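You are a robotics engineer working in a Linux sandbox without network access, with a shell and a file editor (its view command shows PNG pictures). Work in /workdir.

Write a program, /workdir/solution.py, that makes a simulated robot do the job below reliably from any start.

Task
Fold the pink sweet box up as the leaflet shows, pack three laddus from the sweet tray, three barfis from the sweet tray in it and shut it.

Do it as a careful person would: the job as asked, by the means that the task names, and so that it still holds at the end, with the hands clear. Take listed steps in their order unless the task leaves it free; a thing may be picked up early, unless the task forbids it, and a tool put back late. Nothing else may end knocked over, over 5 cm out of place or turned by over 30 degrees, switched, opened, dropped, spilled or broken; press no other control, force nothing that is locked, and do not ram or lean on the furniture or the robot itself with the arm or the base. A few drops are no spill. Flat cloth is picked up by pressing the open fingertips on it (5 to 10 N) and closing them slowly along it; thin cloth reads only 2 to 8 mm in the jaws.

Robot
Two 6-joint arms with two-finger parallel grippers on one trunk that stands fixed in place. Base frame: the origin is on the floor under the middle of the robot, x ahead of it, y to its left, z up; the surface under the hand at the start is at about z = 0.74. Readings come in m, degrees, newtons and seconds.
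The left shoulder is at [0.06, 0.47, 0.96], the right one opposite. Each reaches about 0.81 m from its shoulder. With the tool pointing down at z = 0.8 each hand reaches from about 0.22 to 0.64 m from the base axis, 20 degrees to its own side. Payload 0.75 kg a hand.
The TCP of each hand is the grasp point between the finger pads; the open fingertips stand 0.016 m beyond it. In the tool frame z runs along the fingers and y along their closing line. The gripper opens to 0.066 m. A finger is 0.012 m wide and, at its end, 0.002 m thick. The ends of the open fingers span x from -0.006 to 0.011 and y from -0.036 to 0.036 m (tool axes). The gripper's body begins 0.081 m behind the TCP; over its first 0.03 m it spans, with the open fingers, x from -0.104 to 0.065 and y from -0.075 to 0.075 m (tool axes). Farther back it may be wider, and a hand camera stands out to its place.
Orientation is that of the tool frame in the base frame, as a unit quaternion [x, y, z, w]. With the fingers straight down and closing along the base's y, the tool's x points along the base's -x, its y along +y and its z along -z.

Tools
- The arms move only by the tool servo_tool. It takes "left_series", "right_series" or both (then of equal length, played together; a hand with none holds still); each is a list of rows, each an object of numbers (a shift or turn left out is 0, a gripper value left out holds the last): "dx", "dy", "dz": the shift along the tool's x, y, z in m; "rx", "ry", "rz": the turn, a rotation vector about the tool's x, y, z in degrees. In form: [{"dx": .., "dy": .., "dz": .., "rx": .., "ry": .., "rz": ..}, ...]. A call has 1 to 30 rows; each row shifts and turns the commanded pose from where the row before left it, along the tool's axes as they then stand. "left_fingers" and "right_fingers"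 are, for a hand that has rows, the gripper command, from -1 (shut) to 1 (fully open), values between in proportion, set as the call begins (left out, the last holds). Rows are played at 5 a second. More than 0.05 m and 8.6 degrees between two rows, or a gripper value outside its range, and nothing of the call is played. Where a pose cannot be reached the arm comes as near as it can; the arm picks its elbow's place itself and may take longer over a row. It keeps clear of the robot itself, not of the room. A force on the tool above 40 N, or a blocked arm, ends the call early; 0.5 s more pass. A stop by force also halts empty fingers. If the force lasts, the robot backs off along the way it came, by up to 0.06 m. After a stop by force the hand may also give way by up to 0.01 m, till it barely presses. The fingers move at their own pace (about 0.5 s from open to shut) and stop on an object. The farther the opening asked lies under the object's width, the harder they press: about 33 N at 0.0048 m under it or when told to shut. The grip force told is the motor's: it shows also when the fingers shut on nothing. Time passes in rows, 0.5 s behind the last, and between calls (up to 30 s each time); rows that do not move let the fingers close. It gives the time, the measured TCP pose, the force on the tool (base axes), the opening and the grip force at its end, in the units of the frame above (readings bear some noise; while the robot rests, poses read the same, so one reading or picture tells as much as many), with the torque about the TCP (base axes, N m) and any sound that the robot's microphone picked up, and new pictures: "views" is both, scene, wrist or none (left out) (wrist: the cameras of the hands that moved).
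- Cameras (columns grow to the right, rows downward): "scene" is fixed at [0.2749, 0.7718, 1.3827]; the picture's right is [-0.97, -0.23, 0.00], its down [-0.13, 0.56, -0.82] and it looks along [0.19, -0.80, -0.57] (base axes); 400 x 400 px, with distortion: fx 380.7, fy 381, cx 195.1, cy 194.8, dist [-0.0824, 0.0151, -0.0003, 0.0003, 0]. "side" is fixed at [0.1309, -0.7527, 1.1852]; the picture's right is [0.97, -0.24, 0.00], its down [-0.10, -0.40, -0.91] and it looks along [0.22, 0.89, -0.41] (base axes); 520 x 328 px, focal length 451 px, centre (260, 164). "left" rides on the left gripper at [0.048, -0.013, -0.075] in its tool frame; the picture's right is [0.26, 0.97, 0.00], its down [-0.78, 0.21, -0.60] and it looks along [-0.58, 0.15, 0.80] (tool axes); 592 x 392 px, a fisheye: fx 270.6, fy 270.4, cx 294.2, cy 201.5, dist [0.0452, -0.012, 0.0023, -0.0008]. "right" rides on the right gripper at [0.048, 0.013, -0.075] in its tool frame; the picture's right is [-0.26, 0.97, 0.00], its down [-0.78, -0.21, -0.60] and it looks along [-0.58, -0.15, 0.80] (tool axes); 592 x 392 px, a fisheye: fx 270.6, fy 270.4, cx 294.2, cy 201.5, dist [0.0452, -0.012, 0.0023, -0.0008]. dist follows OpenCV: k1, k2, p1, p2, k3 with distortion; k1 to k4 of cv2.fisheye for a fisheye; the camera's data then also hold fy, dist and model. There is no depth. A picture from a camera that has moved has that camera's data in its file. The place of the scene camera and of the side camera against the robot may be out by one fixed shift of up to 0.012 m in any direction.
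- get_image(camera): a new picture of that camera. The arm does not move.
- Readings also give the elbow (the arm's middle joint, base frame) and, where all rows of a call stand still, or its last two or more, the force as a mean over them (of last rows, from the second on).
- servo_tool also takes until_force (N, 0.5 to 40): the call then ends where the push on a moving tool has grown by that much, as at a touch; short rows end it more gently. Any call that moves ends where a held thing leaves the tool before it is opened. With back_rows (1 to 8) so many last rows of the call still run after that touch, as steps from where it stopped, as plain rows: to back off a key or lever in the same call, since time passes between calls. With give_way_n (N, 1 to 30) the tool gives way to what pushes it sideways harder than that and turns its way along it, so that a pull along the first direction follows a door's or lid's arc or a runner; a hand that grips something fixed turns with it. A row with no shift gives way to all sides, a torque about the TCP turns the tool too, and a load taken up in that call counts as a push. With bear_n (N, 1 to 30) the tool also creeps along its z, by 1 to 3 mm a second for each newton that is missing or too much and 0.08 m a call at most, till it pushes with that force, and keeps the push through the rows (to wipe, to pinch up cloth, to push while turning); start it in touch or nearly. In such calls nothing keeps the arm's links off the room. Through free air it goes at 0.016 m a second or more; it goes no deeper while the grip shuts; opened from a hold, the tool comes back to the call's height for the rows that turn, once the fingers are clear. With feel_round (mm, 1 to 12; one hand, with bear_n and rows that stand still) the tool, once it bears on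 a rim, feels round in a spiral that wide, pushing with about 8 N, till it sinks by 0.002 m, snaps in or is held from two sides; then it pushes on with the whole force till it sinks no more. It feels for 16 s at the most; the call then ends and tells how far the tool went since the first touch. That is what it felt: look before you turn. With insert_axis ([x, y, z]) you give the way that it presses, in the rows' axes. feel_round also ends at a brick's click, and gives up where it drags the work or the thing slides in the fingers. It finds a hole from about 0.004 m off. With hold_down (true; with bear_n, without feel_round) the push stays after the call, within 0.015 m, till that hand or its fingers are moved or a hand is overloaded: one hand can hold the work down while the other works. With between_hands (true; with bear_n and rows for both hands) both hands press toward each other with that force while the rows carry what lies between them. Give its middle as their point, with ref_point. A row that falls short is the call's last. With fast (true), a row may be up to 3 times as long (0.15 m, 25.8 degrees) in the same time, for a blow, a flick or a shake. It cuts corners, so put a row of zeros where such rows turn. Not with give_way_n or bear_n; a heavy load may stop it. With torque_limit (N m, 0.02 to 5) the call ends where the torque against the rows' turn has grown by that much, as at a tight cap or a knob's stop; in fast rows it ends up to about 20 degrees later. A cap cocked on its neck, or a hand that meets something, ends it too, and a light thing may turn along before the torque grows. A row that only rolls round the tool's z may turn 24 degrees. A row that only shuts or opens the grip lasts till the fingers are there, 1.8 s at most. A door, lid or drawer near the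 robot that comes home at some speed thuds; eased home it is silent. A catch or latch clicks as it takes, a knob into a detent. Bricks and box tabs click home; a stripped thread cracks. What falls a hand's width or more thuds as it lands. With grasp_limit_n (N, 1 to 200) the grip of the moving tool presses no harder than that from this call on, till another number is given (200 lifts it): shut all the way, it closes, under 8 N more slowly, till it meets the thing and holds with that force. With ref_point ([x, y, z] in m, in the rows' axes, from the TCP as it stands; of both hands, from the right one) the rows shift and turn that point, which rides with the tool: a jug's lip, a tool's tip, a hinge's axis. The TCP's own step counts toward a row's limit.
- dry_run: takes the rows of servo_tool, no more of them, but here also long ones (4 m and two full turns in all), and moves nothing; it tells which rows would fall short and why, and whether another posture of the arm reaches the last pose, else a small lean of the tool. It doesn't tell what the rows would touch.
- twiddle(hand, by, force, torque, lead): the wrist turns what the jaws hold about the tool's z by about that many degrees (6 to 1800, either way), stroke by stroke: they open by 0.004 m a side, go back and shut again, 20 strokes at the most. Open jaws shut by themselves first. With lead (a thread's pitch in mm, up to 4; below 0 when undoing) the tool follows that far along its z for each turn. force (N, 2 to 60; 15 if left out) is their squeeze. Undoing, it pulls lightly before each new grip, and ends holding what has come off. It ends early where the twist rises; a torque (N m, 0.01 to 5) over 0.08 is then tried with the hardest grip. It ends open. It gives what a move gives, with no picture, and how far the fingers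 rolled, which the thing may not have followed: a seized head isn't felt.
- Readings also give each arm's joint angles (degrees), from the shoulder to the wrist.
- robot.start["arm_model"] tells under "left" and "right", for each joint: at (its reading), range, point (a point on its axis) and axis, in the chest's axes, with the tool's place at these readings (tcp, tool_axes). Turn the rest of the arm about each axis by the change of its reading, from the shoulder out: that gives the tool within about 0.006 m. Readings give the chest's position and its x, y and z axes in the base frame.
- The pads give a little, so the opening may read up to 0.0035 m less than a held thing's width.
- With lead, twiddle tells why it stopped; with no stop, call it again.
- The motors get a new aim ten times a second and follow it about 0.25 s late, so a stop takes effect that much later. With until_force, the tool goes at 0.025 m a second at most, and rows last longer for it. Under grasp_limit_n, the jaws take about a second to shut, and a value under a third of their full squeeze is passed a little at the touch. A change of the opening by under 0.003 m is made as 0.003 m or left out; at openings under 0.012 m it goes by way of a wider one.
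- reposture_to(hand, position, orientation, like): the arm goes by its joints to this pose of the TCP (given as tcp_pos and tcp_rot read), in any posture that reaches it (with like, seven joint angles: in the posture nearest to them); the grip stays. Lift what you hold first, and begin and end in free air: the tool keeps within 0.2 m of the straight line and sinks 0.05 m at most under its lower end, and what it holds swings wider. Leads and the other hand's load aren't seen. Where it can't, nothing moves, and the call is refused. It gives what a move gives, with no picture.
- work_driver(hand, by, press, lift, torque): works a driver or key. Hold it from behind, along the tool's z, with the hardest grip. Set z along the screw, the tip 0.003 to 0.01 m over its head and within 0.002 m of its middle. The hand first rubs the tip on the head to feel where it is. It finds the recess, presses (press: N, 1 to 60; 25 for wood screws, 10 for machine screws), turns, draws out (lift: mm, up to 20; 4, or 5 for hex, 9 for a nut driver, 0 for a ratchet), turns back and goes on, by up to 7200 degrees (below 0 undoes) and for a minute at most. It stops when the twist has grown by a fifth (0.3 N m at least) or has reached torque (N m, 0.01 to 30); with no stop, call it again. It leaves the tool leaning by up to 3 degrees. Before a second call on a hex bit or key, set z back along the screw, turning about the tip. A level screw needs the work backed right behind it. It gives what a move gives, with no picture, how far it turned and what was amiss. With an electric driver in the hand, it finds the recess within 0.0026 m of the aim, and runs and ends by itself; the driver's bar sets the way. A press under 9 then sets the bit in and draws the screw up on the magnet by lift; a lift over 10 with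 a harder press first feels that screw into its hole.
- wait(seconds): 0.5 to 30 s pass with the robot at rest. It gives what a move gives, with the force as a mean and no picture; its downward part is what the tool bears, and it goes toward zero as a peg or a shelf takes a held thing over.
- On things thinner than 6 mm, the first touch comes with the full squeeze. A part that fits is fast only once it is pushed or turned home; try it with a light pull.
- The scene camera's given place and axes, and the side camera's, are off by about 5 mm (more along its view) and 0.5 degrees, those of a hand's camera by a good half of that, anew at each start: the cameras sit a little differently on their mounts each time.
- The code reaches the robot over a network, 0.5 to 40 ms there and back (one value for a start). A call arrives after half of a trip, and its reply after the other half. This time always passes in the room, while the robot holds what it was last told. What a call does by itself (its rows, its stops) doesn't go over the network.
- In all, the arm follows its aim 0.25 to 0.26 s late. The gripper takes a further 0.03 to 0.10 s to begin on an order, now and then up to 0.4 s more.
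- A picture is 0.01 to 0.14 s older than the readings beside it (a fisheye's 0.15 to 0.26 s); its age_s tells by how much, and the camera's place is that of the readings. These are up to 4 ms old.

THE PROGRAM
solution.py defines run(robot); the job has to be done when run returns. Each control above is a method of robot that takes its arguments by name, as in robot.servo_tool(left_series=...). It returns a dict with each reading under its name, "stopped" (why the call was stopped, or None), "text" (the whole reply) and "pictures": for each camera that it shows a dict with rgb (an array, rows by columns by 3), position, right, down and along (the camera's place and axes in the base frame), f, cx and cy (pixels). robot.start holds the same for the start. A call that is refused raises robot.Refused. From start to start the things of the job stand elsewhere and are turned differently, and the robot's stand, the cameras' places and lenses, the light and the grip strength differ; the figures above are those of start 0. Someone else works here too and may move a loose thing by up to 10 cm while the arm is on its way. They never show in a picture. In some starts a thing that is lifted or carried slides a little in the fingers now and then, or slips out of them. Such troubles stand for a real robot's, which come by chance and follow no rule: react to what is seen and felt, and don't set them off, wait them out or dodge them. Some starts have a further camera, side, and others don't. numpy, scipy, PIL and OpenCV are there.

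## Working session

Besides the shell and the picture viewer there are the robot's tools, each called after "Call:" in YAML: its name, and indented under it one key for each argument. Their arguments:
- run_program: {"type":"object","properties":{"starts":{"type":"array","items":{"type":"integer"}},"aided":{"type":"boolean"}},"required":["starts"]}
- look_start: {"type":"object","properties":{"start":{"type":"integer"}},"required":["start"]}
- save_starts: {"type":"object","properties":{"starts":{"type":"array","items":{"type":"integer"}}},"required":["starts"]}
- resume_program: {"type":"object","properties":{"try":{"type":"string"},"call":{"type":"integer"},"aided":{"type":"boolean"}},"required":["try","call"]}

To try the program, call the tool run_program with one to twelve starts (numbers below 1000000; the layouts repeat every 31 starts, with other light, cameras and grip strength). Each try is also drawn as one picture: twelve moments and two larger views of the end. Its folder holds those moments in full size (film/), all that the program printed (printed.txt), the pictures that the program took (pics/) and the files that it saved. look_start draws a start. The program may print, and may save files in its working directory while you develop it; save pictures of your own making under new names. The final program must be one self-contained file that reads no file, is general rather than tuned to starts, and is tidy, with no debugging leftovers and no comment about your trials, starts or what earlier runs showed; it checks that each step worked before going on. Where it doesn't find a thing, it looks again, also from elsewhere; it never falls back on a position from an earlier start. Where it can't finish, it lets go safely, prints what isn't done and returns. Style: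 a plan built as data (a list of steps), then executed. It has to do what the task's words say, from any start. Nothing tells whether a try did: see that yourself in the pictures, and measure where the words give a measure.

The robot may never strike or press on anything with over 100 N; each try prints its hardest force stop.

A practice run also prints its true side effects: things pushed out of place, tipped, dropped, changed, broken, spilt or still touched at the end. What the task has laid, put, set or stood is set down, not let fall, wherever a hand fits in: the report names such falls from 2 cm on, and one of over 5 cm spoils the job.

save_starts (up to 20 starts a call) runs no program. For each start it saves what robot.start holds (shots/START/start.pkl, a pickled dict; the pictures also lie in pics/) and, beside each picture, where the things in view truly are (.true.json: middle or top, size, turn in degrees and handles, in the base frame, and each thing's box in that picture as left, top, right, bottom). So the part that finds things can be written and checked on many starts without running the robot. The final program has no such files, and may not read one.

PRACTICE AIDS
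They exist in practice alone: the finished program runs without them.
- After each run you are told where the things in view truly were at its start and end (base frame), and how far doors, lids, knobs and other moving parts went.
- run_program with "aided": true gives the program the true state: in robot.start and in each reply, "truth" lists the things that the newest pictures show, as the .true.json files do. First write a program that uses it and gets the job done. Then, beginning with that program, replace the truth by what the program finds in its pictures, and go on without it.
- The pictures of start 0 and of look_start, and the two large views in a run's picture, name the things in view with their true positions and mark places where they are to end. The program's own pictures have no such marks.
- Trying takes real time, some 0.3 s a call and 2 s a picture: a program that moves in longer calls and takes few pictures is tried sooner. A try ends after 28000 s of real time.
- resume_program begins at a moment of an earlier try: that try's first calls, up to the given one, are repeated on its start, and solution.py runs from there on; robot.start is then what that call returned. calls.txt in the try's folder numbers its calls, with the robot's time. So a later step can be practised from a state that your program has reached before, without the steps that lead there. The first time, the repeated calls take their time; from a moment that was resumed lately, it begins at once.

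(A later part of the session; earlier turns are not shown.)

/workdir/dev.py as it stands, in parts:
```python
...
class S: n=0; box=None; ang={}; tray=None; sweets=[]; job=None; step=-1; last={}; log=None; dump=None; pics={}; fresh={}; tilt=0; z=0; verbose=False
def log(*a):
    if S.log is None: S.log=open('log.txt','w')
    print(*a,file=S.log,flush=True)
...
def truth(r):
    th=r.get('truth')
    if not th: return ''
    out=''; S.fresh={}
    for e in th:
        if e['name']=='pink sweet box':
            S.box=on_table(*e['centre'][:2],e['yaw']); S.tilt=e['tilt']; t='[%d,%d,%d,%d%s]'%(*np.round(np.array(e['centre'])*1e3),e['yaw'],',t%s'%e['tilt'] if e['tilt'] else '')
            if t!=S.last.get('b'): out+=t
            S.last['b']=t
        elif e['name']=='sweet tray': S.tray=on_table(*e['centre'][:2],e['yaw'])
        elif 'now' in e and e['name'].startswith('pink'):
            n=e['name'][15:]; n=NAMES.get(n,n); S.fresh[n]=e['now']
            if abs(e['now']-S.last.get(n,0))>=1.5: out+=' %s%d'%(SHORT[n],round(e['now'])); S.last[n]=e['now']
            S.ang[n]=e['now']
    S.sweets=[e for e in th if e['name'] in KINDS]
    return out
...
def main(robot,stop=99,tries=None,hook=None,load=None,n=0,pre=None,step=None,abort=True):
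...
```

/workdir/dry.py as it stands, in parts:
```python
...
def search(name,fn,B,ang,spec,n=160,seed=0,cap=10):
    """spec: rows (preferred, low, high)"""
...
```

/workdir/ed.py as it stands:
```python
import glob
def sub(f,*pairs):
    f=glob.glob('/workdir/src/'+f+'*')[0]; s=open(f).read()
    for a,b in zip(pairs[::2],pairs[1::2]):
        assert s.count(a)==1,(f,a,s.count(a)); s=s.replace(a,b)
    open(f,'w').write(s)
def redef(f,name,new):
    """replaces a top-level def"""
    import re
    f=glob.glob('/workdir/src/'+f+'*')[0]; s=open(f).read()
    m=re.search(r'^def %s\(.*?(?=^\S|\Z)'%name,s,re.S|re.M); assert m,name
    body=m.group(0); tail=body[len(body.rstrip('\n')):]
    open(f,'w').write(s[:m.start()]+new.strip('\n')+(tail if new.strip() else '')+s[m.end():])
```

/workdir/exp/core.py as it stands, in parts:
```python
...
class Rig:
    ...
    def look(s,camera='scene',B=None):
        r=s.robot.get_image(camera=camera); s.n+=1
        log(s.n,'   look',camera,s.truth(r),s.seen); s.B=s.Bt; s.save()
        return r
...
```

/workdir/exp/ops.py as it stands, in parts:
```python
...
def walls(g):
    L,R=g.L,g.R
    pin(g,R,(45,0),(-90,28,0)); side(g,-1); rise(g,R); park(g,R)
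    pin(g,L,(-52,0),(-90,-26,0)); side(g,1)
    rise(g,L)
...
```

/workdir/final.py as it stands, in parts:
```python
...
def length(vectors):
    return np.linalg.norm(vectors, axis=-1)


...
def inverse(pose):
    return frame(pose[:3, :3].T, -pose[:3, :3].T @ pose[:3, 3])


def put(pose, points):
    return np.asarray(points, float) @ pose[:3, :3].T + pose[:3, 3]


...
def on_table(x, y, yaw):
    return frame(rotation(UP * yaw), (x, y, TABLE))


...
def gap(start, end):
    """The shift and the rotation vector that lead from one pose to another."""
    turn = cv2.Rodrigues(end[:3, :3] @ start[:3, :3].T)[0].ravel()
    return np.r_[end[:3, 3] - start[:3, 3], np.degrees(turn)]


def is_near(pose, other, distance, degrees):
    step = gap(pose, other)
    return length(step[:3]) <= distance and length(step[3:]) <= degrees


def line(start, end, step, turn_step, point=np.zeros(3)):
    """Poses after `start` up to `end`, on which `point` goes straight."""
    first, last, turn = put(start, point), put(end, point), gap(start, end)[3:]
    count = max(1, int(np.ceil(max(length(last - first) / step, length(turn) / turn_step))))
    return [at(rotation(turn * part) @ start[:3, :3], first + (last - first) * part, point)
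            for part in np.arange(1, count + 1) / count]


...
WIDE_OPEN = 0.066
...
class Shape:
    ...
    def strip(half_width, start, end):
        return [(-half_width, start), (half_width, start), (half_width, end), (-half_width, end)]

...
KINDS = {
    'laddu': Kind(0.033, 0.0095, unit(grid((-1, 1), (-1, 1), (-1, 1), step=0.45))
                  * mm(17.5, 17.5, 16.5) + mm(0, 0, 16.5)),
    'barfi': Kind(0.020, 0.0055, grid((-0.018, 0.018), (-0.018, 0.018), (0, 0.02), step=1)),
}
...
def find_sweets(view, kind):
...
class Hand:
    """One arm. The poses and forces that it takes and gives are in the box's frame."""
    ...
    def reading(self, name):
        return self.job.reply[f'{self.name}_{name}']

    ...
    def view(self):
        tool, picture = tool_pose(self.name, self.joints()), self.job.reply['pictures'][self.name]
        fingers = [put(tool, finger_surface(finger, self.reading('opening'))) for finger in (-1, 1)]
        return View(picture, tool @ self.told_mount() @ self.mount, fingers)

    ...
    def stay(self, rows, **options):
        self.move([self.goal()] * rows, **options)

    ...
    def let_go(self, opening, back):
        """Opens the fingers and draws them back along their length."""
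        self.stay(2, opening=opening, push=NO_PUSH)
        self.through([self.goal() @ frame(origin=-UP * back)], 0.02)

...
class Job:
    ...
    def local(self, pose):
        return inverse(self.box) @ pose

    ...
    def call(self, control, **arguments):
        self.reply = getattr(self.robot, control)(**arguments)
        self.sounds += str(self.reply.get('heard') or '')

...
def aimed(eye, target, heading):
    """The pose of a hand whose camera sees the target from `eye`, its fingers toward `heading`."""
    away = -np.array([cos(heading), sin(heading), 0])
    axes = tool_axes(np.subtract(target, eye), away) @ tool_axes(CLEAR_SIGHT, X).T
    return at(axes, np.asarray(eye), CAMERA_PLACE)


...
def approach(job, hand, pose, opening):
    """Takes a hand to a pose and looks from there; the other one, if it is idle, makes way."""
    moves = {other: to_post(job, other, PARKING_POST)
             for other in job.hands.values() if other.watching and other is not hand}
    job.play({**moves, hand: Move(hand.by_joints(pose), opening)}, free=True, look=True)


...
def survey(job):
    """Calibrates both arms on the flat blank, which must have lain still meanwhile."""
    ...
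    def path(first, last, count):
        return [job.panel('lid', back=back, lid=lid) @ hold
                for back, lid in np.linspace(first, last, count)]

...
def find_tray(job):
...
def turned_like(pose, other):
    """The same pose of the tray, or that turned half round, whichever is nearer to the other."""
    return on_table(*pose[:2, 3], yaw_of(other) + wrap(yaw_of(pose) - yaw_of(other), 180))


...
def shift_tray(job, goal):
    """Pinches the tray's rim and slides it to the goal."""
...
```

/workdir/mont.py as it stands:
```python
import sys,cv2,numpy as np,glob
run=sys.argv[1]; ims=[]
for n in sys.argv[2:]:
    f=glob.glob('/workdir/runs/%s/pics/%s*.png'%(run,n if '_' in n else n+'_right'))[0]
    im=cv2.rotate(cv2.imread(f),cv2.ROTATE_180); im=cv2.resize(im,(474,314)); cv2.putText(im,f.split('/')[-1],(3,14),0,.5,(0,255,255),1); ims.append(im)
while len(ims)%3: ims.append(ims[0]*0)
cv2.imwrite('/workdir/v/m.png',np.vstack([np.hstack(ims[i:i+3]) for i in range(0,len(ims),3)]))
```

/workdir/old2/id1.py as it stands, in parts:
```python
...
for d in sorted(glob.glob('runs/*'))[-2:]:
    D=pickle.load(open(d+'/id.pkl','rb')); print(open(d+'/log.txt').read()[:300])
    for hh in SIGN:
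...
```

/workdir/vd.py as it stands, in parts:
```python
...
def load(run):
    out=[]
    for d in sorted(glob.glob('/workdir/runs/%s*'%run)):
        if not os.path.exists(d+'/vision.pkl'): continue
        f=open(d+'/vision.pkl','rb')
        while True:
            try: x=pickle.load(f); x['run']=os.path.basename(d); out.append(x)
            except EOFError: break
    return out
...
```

View /workdir/v/m.png

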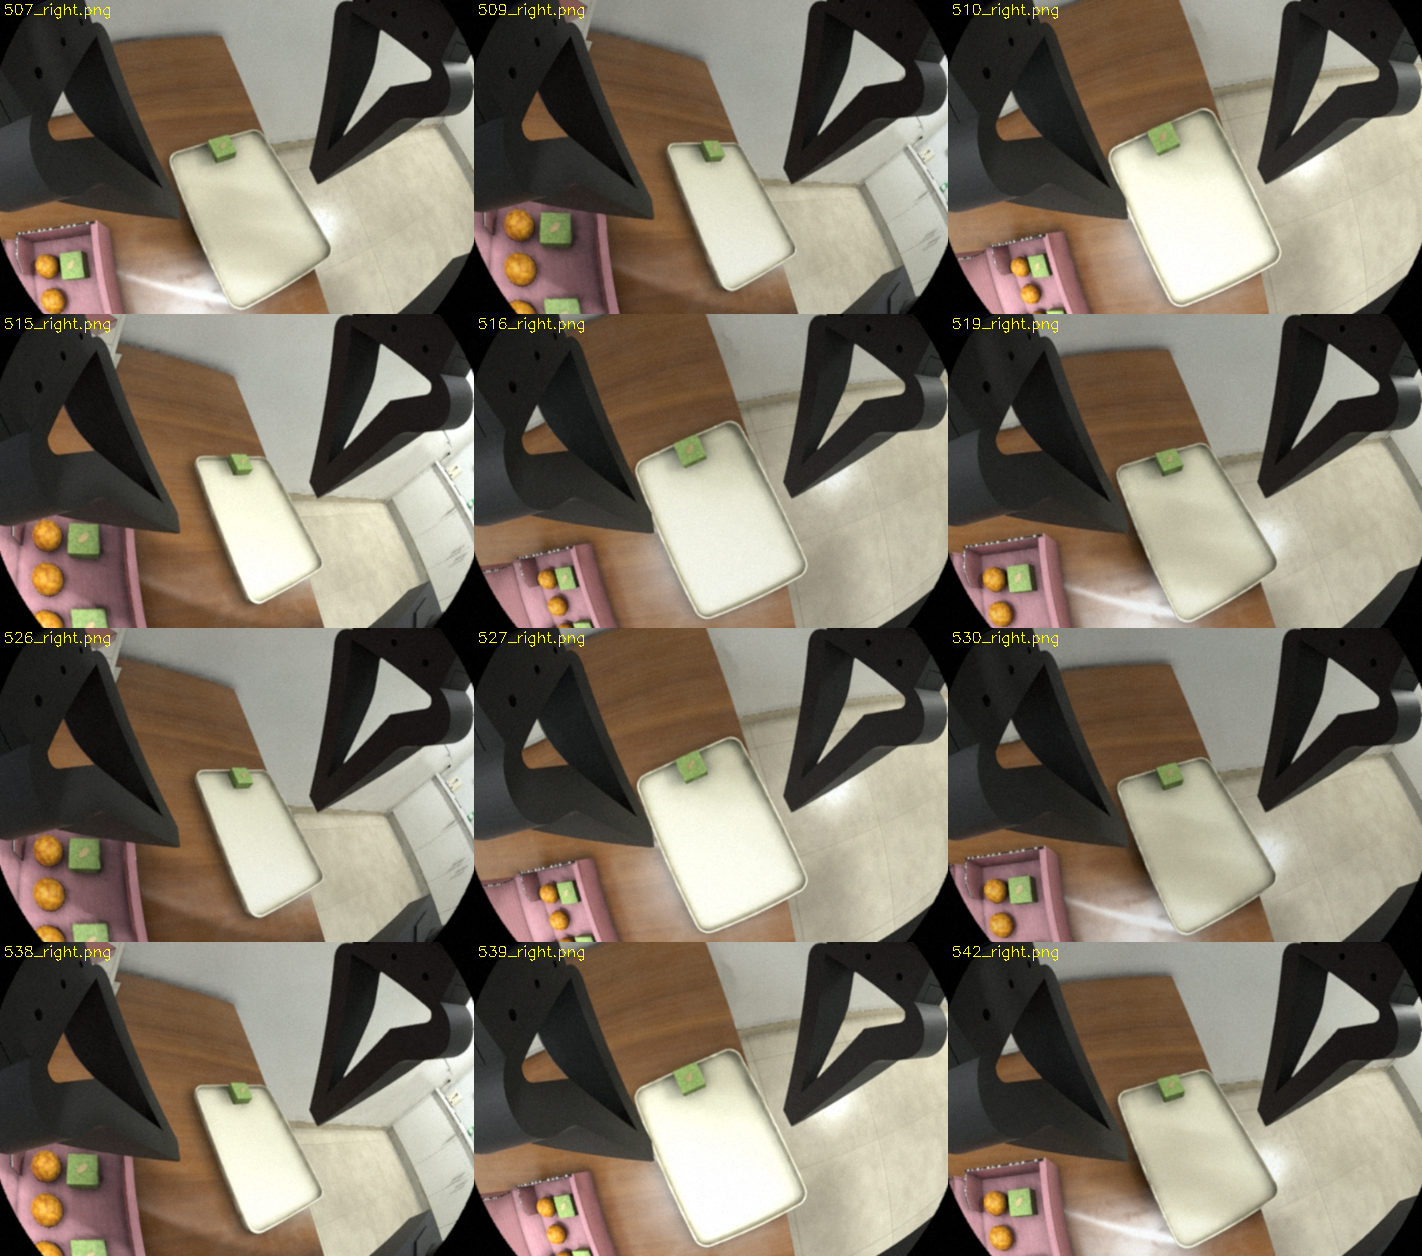

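```bash
cd /workdir && ls runs/076_start25/pics | grep png | sort -n | awk -F_ '$1>380 && $1<440' | tr '\n' ' '; python mont.py 076_start25 $(ls runs/076_start25/pics | grep right.png | sort -n | awk -F_ '$1>400 && $1<490 {print $1}' | grep -v -E '^(436|437|458|459|480|481)$' | tail -12)
```

```text
381_right.png 382_right.png 383_right.png 386_right.png 390_right.png 391_right.png 392_right.png 396_right.png 400_right.png 401_right.png 402_right.png 405_right.png 409_right.png 410_right.png 411_right.png 412_right.png 416_right.png 420_right.png 421_right.png 422_right.png 436_left.png 436_right.png 437_left.png 437_right.png 
```

View /workdir/v/m.png

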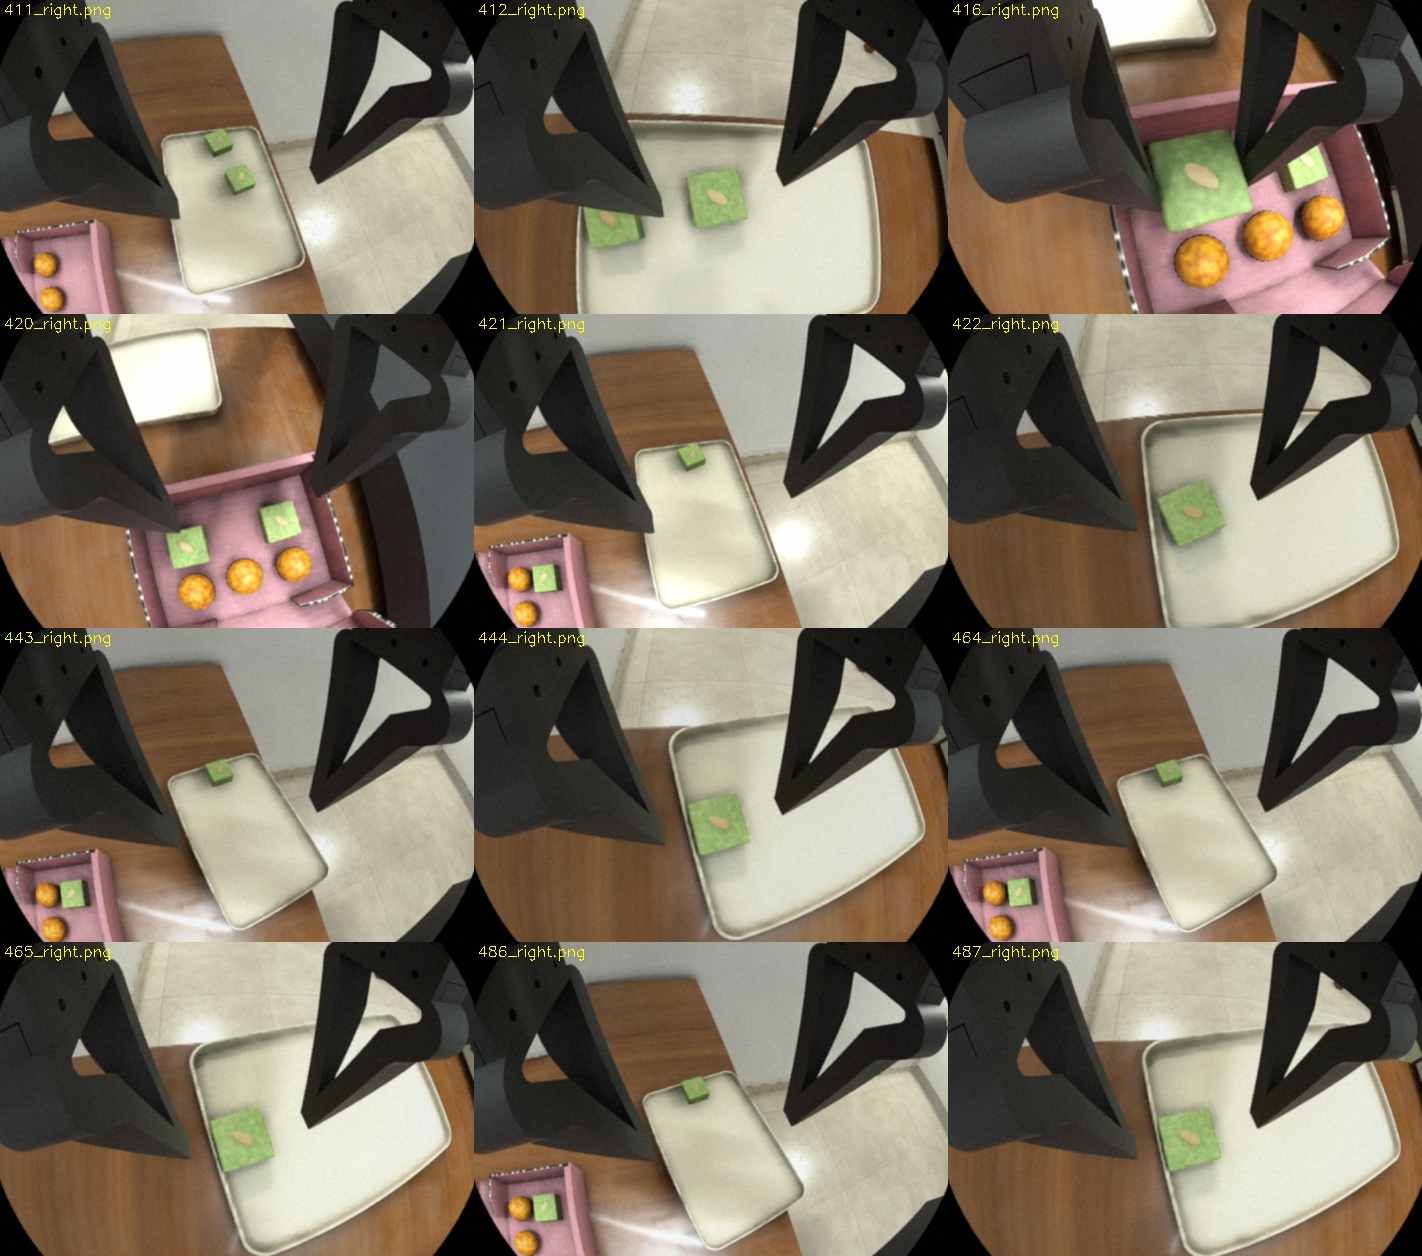

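```bash
cd /workdir && ls runs/076_start25/pics | grep right.png | sort -n | awk -F_ '$1<30 || ($1>350 && $1<385)' | tr '\n' ' '; python mont.py 076_start25 $(ls runs/076_start25/pics | grep right.png | sort -n | awk -F_ '$1>14 && $1<30 {print $1}' | head -3) 371 372 381 382 391 392 401 402 409
```

```text
000_right.png 014_right.png 016_right.png 017_right.png 019_right.png 020_right.png 023_right.png 025_right.png 026_right.png 363_right.png 364_right.png 371_right.png 372_right.png 373_right.png 377_right.png 381_right.png 382_right.png 383_right.png 
```

View /workdir/v/m.png

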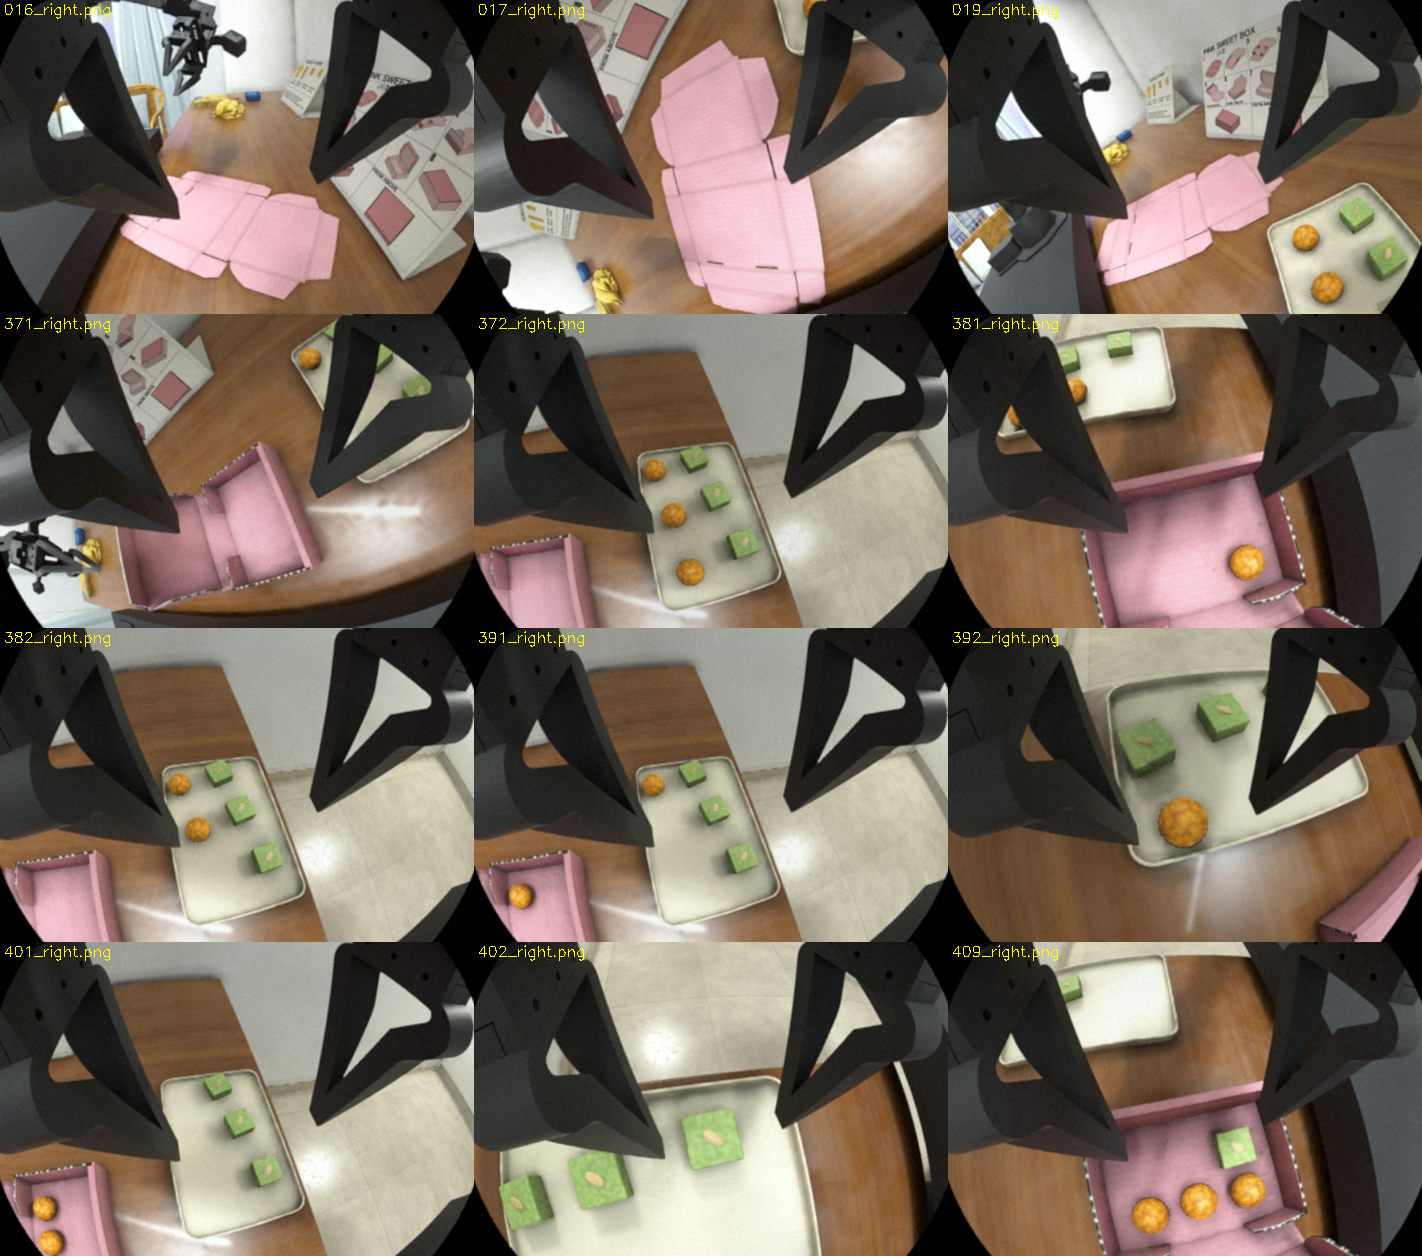

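```bash
cd /workdir && ls runs/076_start25/pics | grep right.png | sort -n | awk -F_ '$1>20 && $1<70' | tr '\n' ' '; python mont.py 076_start25 $(ls runs/076_start25/pics | grep right.png | sort -n | awk -F_ '$1>22 && $1<90 {print $1}' | head -6); cp v/m.png v/m1.png;  ls runs/076_start29/pics | grep right.png | sort -n | awk -F_ '$1>340' | tr '\n' ' '; sed -n '340,428p' runs/076_start29/calls.txt | awk '{printf "%s:%s%s ",$1,$2,substr($4,1,1)}'; ./ar 077_start25 'shift_tray' 0 0 12 170
```

```text
023_right.png 025_right.png 026_right.png 034_right.png 035_right.png 041_right.png 049_right.png 051_right.png 055_right.png 062_right.png 341_right.png 349_right.png 350_right.png 351_right.png 354_right.png 358_right.png 359_right.png 360_right.png 361_right.png 364_right.png 369_right.png 370_right.png 371_right.png 374_right.png 378_right.png 379_right.png 380_right.png 383_right.png 388_right.png 413_right.png 416_right.png 428_right.png 430_right.png 444_right.png 445_right.png 459_right.png 462_right.png 468_right.png 469_right.png 470_right.png 474_right.png 475_right.png 481_right.png 340:860.1s 341:861.0s 342:861.8r 343:862.5s 344:863.2r 345:864.1s 346:864.9r 347:865.8s 348:866.5r 349:867.6s 350:871.6s 351:872.5r 352:873.2r 353:877.1s 354:878.3s 355:879.2s 356:880.1s 357:881.2s 358:885.6s 359:886.4r 360:887.1r 361:888.0s 362:889.0s 363:889.9s 364:891.0s 365:895.0s 366:898.9s 367:900.0s 368:901.0s 369:901.9s 370:903.0s 371:907.3s 372:908.1r 373:909.0s 374:909.8r 375:910.5r 376:911.4s 377:912.4s 378:913.5s 379:917.4s 380:921.3s 381:922.5s 382:923.4s 383:924.3s 384:925.4s 385:929.8s 386:930.7s 387:931.6s 388:935.6s 389:936.5r 390:937.2r 391:941.4s 392:942.5s 393:943.4s 394:944.3s 395:945.4s 396:949.0s 397:951.7s 398:955.5s 399:957.4s 400:958.2s 401:960.1s 402:963.6s 403:966.5s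 404:968.7s 405:970.0s 406:976.5s 407:977.6s 408:979.0s 409:981.9s 18 60s put_tray_aside>shift_tray>swing R12 e-4.4,-0.4,6.3 F-4,0,-1 o33.9/0  
    shift_tray (437,-92,-36.1) moved -0.7,1.1,0.1 err 0.5,2.5,-0.1 m90 s1.00
19 62s put_tray_aside>shift_tray R8 e-2.9,0.0,6.0 F-1,-0,0 o33.9/0  
20 64s put_tray_aside>shift_tray>grip R4 e-2.8,0.2,5.2 F-1,0,10 o2.6/21  
21 69s put_tray_aside>shift_tray R22 e-4.4,-2.1,6.1 F2,-1,0 o2.6/21  
22 70s put_tray_aside>shift_tray>let_go R2 e-3.9,0.1,6.4 F3,-0,1 o24.6/0  
23 71s put_tray_aside>shift_tray>let_go R4 e-0.9,-0.4,-0.6 F-0,-0,-1 o24.6/0  
--
393 1001s put_tray_back>shift_tray>swing R9 e-0.8,1.4,1.7 F-1,-2,1 o33.0/0  
    shift_tray (441,-192,-88.1) moved 0.5,1.3,0.4 err 4.6,4.3,-0.1 m57 s0.67
394 1003s put_tray_back>shift_tray R8 e-0.9,-1.2,0.2 F-1,1,2 o33.0/0  
395 1005s put_tray_back>shift_tray>grip R4 e-0.7,-1.0,-0.5 F-2,-1,6 o2.6/21  
396 1010s put_tray_back>shift_tray R21 e1.6,-2.0,-0.0 F-1,-1,-2 o2.6/21  
```

View /workdir/v/m1.png

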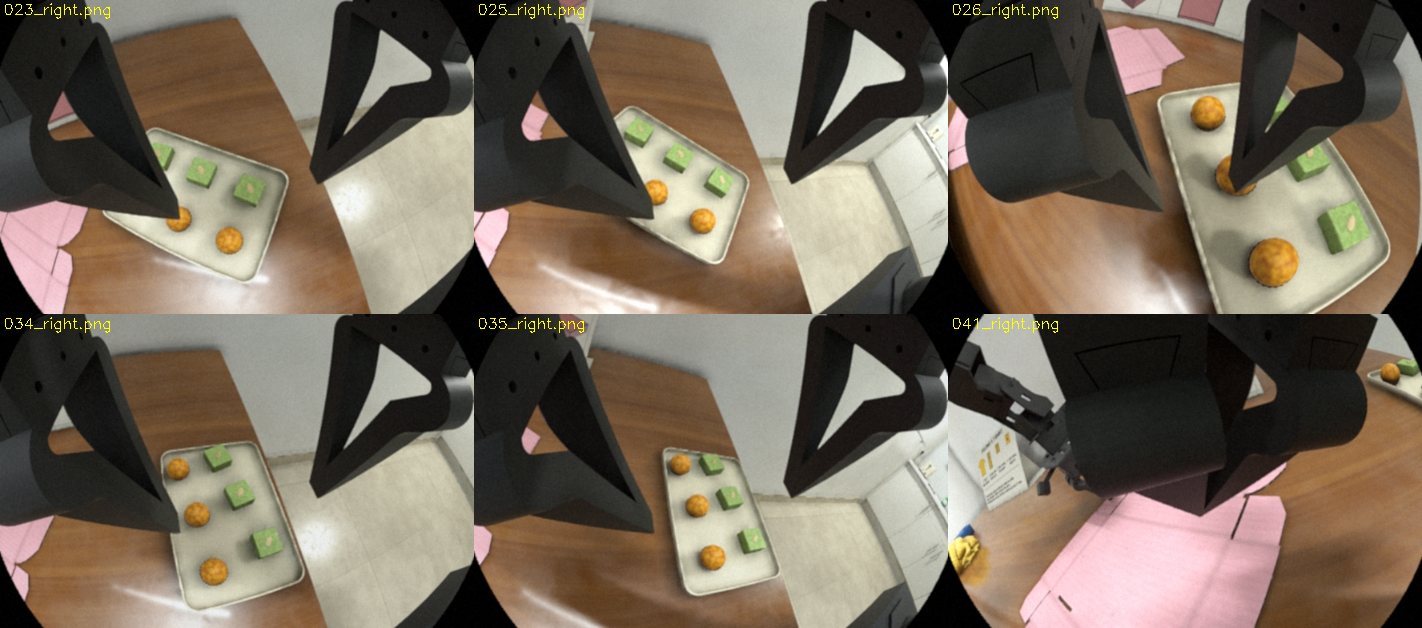

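```bash
cd /workdir && python mont.py 076_start29 380 383 388 389_left 413 416 421_left 430 445 462 468 470
```

```text
(no output)
```

View /workdir/v/m.png

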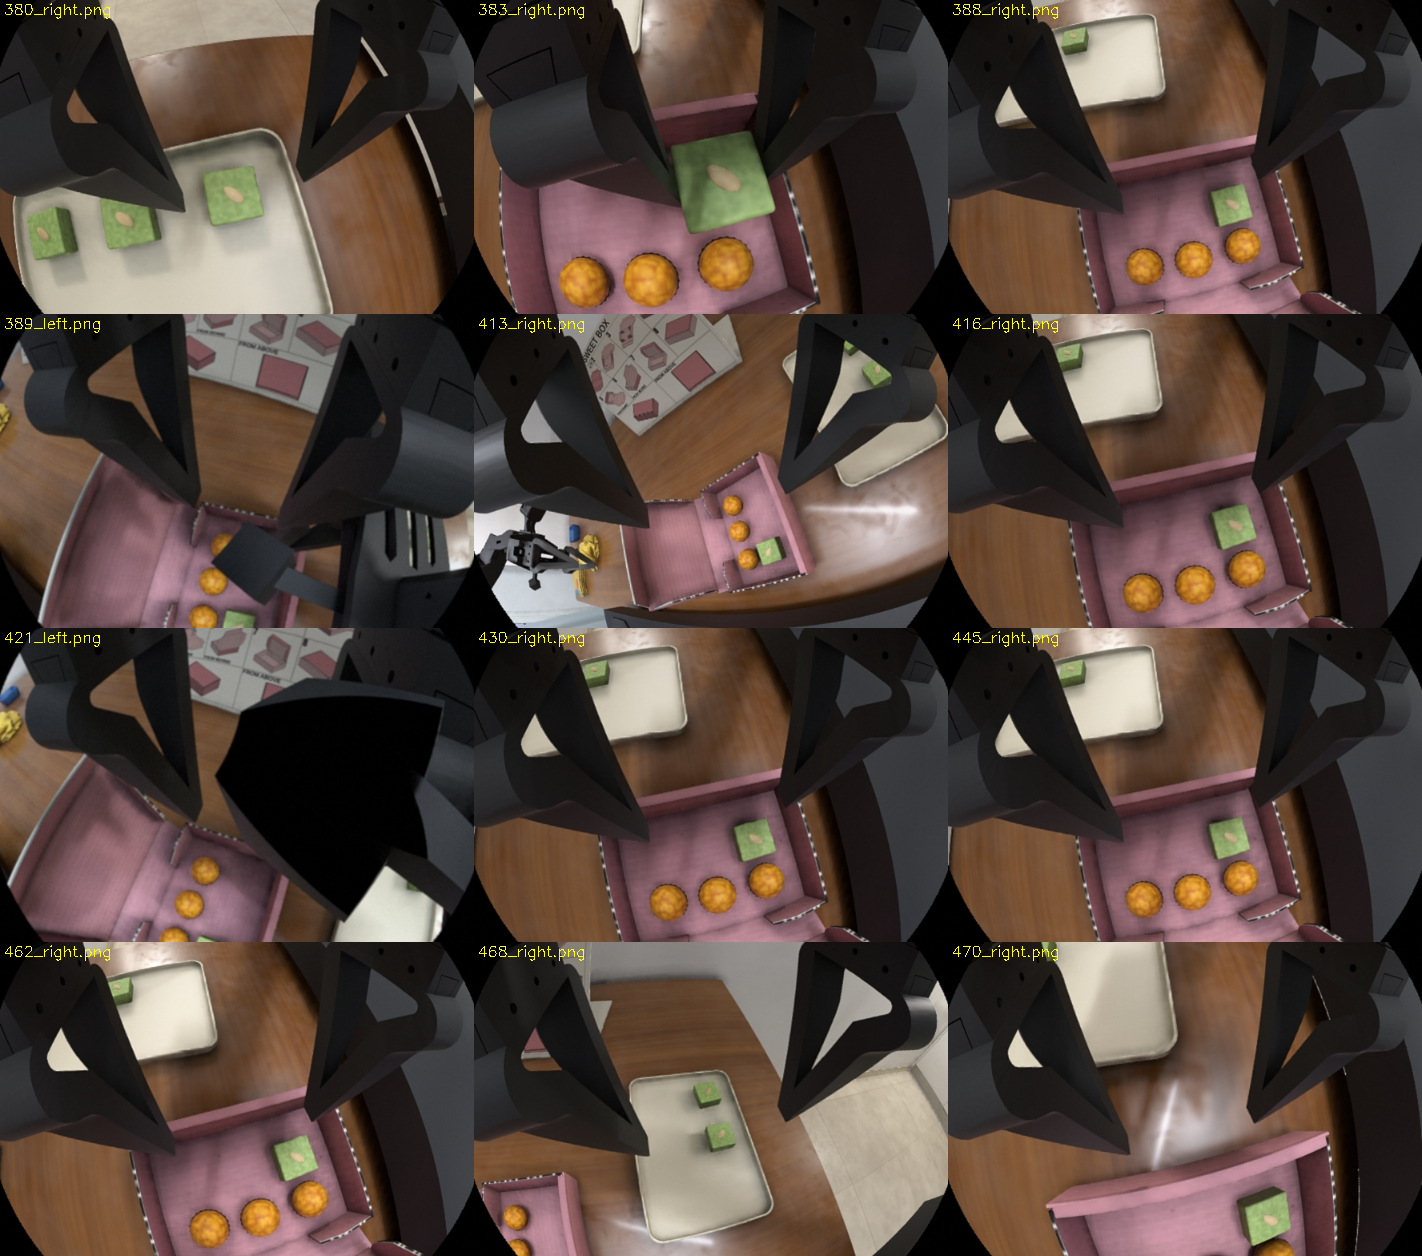

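```bash
cd /workdir && cat > slid.py <<'E'
from vd import *
import re
for r in sorted(glob.glob('runs/07[37]_*')+glob.glob('runs/06[89]_*')+glob.glob('runs/07[012]_*')) if len(sys.argv)<2 else sorted(glob.glob('runs/%s*'%sys.argv[1])):
    D=[d for d in load(os.path.basename(r)) if d['run']==os.path.basename(r) and d.get('shape')=='tray' and d['step']==1 and len(d['sweets'])==6]
    if len(D)<2: continue
    def loc(d): return np.array([put(inverse(d['ttray']),e['centre'])[:2] for e in d['sweets']])*1e3
    a,b=loc(D[0]),loc(D[-1]); dd=[min((q-p for q in b),key=length) for p in a]
    L=[l for l in open(r+'/log.txt',errors='ignore') if 'put_tray_aside>shift_tray' in l and ('grip' in l or re.search(r'shift_tray R\d\d',l))]
    print(os.path.basename(r),'slid max %.1f'%length(np.array(dd)).max(),np.mean(dd,0),*[l.split('shift_tray')[1].strip()[:42] for l in L[:2]],sep=' | ')
E
python slid.py
```

```text
068_start1 | slid max 39.8 | [17.1  1.1] | >grip R4 e-2.3,0.9,-0.2 F1,-1,3 o2.5/31 | R18 e-2.8,-1.1,0.3 F-2,2,-2 o2.5/31
068_start2 | slid max 4.3 | [ 0.1 -1. ] | >grip R4 e-1.5,0.0,-0.1 F-0,-3,1 o2.6/33 | R28 e1.1,1.1,-0.0 F1,-3,0 o2.6/32
068_start3 | slid max 2.0 | [-0.5 -0.2] | >grip R4 e0.2,-2.1,1.2 F4,-3,6 o2.6/33 | R21 e-3.5,-0.6,2.0 F-3,2,1 o2.6/34
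068_start4 | slid max 11.9 | [1.5 5.8] | >grip R4 e1.3,-0.2,-0.5 F1,-1,7 o2.5/30
070_start1 | slid max 40.0 | [16.4  0.6] | >grip R4 e-0.7,1.0,-0.2 F-1,1,4 o2.5/31 | R18 e-3.6,-1.0,0.1 F-3,3,-2 o2.5/31
070_start4 | slid max 12.7 | [0.9 5.4] | >grip R4 e-0.2,-0.5,-0.3 F-3,-2,3 o2.5/29
070_start5 | slid max 0.0 | [0. 0.]
070_start6 | slid max 5.9 | [-4.2  0.7] | >grip R4 e0.2,3.2,1.1 F1,-0,5 o2.7/22 | R12 e-2.2,-3.3,1.3 F-4,2,1 o2.7/22
070_start7 | slid max 19.1 | [-1.1  7.8] | >grip R4 e-0.2,-1.6,-1.2 F-1,-1,2 o2.5/34 | R12 e3.9,-0.3,-1.0 F1,3,-1 o2.5/32
070_start8 | slid max 37.1 | [-16.2  -0.9] | >grip R4 e0.7,2.5,1.4 F-0,1,8 o2.7/25 | R30 e3.4,3.2,0.4 F-2,3,-3 o2.7/26
072_start10 | slid max 37.0 | [15.3  0.3] | >grip R4 e0.6,-0.2,-0.8 F-0,-2,6 o2.4/33 | R18 e0.3,0.9,-1.0 F-1,2,-3 o2.7/33
072_start11 | slid max 2.4 | [-1.   0.2] | >grip R4 e-1.0,-0.3,-0.4 F0,0,6 o2.5/22
072_start12 | slid max 10.1 | [ 2.5 -2.4] | >grip R4 e0.5,-0.9,0.3 F-1,-2,8 o2.5/30 | R11 e-0.4,0.8,0.3 F1,2,-3 o2.5/30
072_start13 | slid max 18.2 | [-4.6 -6. ] | >grip R4 e0.2,2.4,1.5 F0,-0,5 o2.6/33 | R18 e-2.4,3.9,0.5 F0,3,-0 o2.6/32
072_start14 | slid max 10.6 | [-0.2 -4.3] | >grip R4 e0.4,-0.2,1.1 F1,-1,7 o2.5/21 | R30 e-6.4,-1.9,-0.1 F0,-3,2 o2.8/21
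072_start9 | slid max 28.2 | [ 6.9 -9.1] | >grip R4 e-2.3,1.4,3.0 F-0,-1,10 o2.4/21 [ | R23 e-3.6,-1.1,2.5 F1,-3,0 o2.8/21
073_start15 | slid max 1.0 | [0.2 0.2] | >grip R4 e0.9,0.7,-1.6 F-1,3,4 o2.6/33 | R19 e-1.8,0.7,-1.7 F-2,4,-2 o2.6/33
073_start16 | slid max 7.2 | [1.5 2.2] | >grip R4 e0.1,-0.4,0.6 F-0,0,9 o2.4/33 | R29 e-1.2,-5.5,1.1 F3,-0,-2 o2.4/33
073_start17 | slid max 1.2 | [-0.4  0.4] | >grip R4 e0.4,1.2,-0.4 F0,-0,9 o2.5/34 | R11 e-1.7,-1.3,-0.6 F1,-2,0 o2.5/32
073_start18 | slid max 23.5 | [-6.3 -6.5] | >grip R4 e0.7,1.9,2.9 F1,-1,8 o2.6/21 | R17 e-6.3,3.8,2.1 F-1,3,1 o2.7/21
073_start19 | slid max 3.5 | [-0.7  0.7] | >grip R4 e0.1,0.8,0.1 F0,0,8 o2.4/33 | R15 e-3.9,1.5,0.2 F-2,4,0 o2.4/33
073_start20 | slid max 5.7 | [-0.5  1.6] | >grip R4 e1.1,-0.1,0.1 F2,-0,6 o2.5/27 | R15 e-1.3,-0.2,0.1 F1,-3,-0 o2.5/27
073_start21 | slid max 1.7 | [-0.8 -0.2] | >grip R4 e1.3,-0.5,-0.4 F3,-4,4 o2.6/31 | R16 e-2.9,0.0,-0.6 F-1,2,-3 o2.6/30
073_start22 | slid max 1.1 | [-0.2 -0.5] | >grip R4 e1.0,0.5,-1.0 F3,-1,5 o2.4/34 | R30 e-0.2,-1.9,-0.7 F1,-1,-1 o2.4/33
077_start25 | slid max 34.4 | [-10.3  11.4] | >grip R4 e-2.8,0.2,5.2 F-1,0,10 o2.6/21 | R22 e-4.4,-2.1,6.1 F2,-1,0 o2.6/21
077_start29 | slid max 7.3 | [-0.5  1.7] | >grip R4 e0.5,0.2,-1.2 F-1,0,5 o2.4/28 | R30 e1.6,0.9,-0.8 F1,-2,-0 o2.7/28
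```

```bash
cd /workdir && python - <<'E'
import sys; sys.path.insert(0,'.')
from ed import sub
sub('f',"""def approach(job, hand, pose, opening):""","""def approach(job, hand, pose, opening):""")
sub('i',"""        approach(job, job.right, job.local(aimed(eye, target, 0)), WIDE_OPEN)
""","""        approach(job, job.right, job.local(aimed(eye, target, 0)), WIDE_OPEN)
        job.right.watching = True
""","""    view = hand.view()
    sweets = [sweet for each in KINDS for sweet in find_sweets(view, each) if is_in_box""","""    hand.watching, view = True, hand.view()
    sweets = [sweet for each in KINDS for sweet in find_sweets(view, each) if is_in_box""")
sub('g','''    """Moves the box to this site, unless its lid lies over the walls."""
    for _ in range(8):
        if is_near(job.box, site, 0.012, 5) or job.angles['back'] + job.angles['lid'] > 125:
''','''    """Moves the box to this site, unless its lid lies over the walls."""
    tolerance = (0.022, 9) if job.packed else (0.012, 5)
    for _ in range(8):
        if is_near(job.box, site, *tolerance) or job.angles['back'] + job.angles['lid'] > 125:
''')
E
cat > exp_tray.py <<'E'
import dev, final as F
from final import *
from dev import S,log
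def loc(): 
    return {e['name']+str(i):put(inverse(S.tray),e['centre'])[:2]*1e3 for i,e in enumerate(S.sweets)}
def hook(job,variants):
    survey(job); find_tray(job); home=job.tray; x,y=home[:2,3]; aside=on_table(np.clip(x,.415,.44),min(y,-.198),90)
    hand=job.right; mv=hand.move
    for k,(limit,step) in enumerate(variants):
        for goal in (aside,home):
            def grip(a,b): hand.stay(6,opening=0,grasp_limit_n=limit,look=True); tr('grip')
            def tr(w):
                e=[e for e in job.reply['truth'] if e['name']=='sweet tray']
                if e: log('## ',w,e[0]['centre'],'tilt',e[0].get('tilt'),'o%.1f'%(hand.reading('opening')*1e3))
            def lg(*a,hand=hand):
                hand.stay(1,look=True); tr('end'); Hand.let_go(hand,*a)
            hand.grip=grip; hand.let_go=lg
            F.tray_route=lambda job,goal:[job.tray,*line(job.tray,turned_like(goal,job.tray),*step)]
            job.call('get_image',camera='right'); a=loc()
            shift_tray(job,goal); find_tray(job); b=loc()
            log('## V',limit,step,'miss',np.round(gap(turned_like(goal,job.tray),job.tray)[[0,1,5]]*[1e3,1e3,1]),[(n[0],round(min(length(q-p) for m,q in b.items() if m[0]==n[0]))) for n,p in a.items()])
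E
./build; cat > solution.py <<'E'
import sys; sys.path.insert(0,'/workdir')
import dev, exp_tray
def run(robot): dev.main(robot,hook=lambda job: exp_tray.hook(job,[(10,(.008,2.5)),(16,(.008,2.5)),(200,(.004,1.2)),(200,(.008,2.5))]))
E
```

```text
(no output)
```

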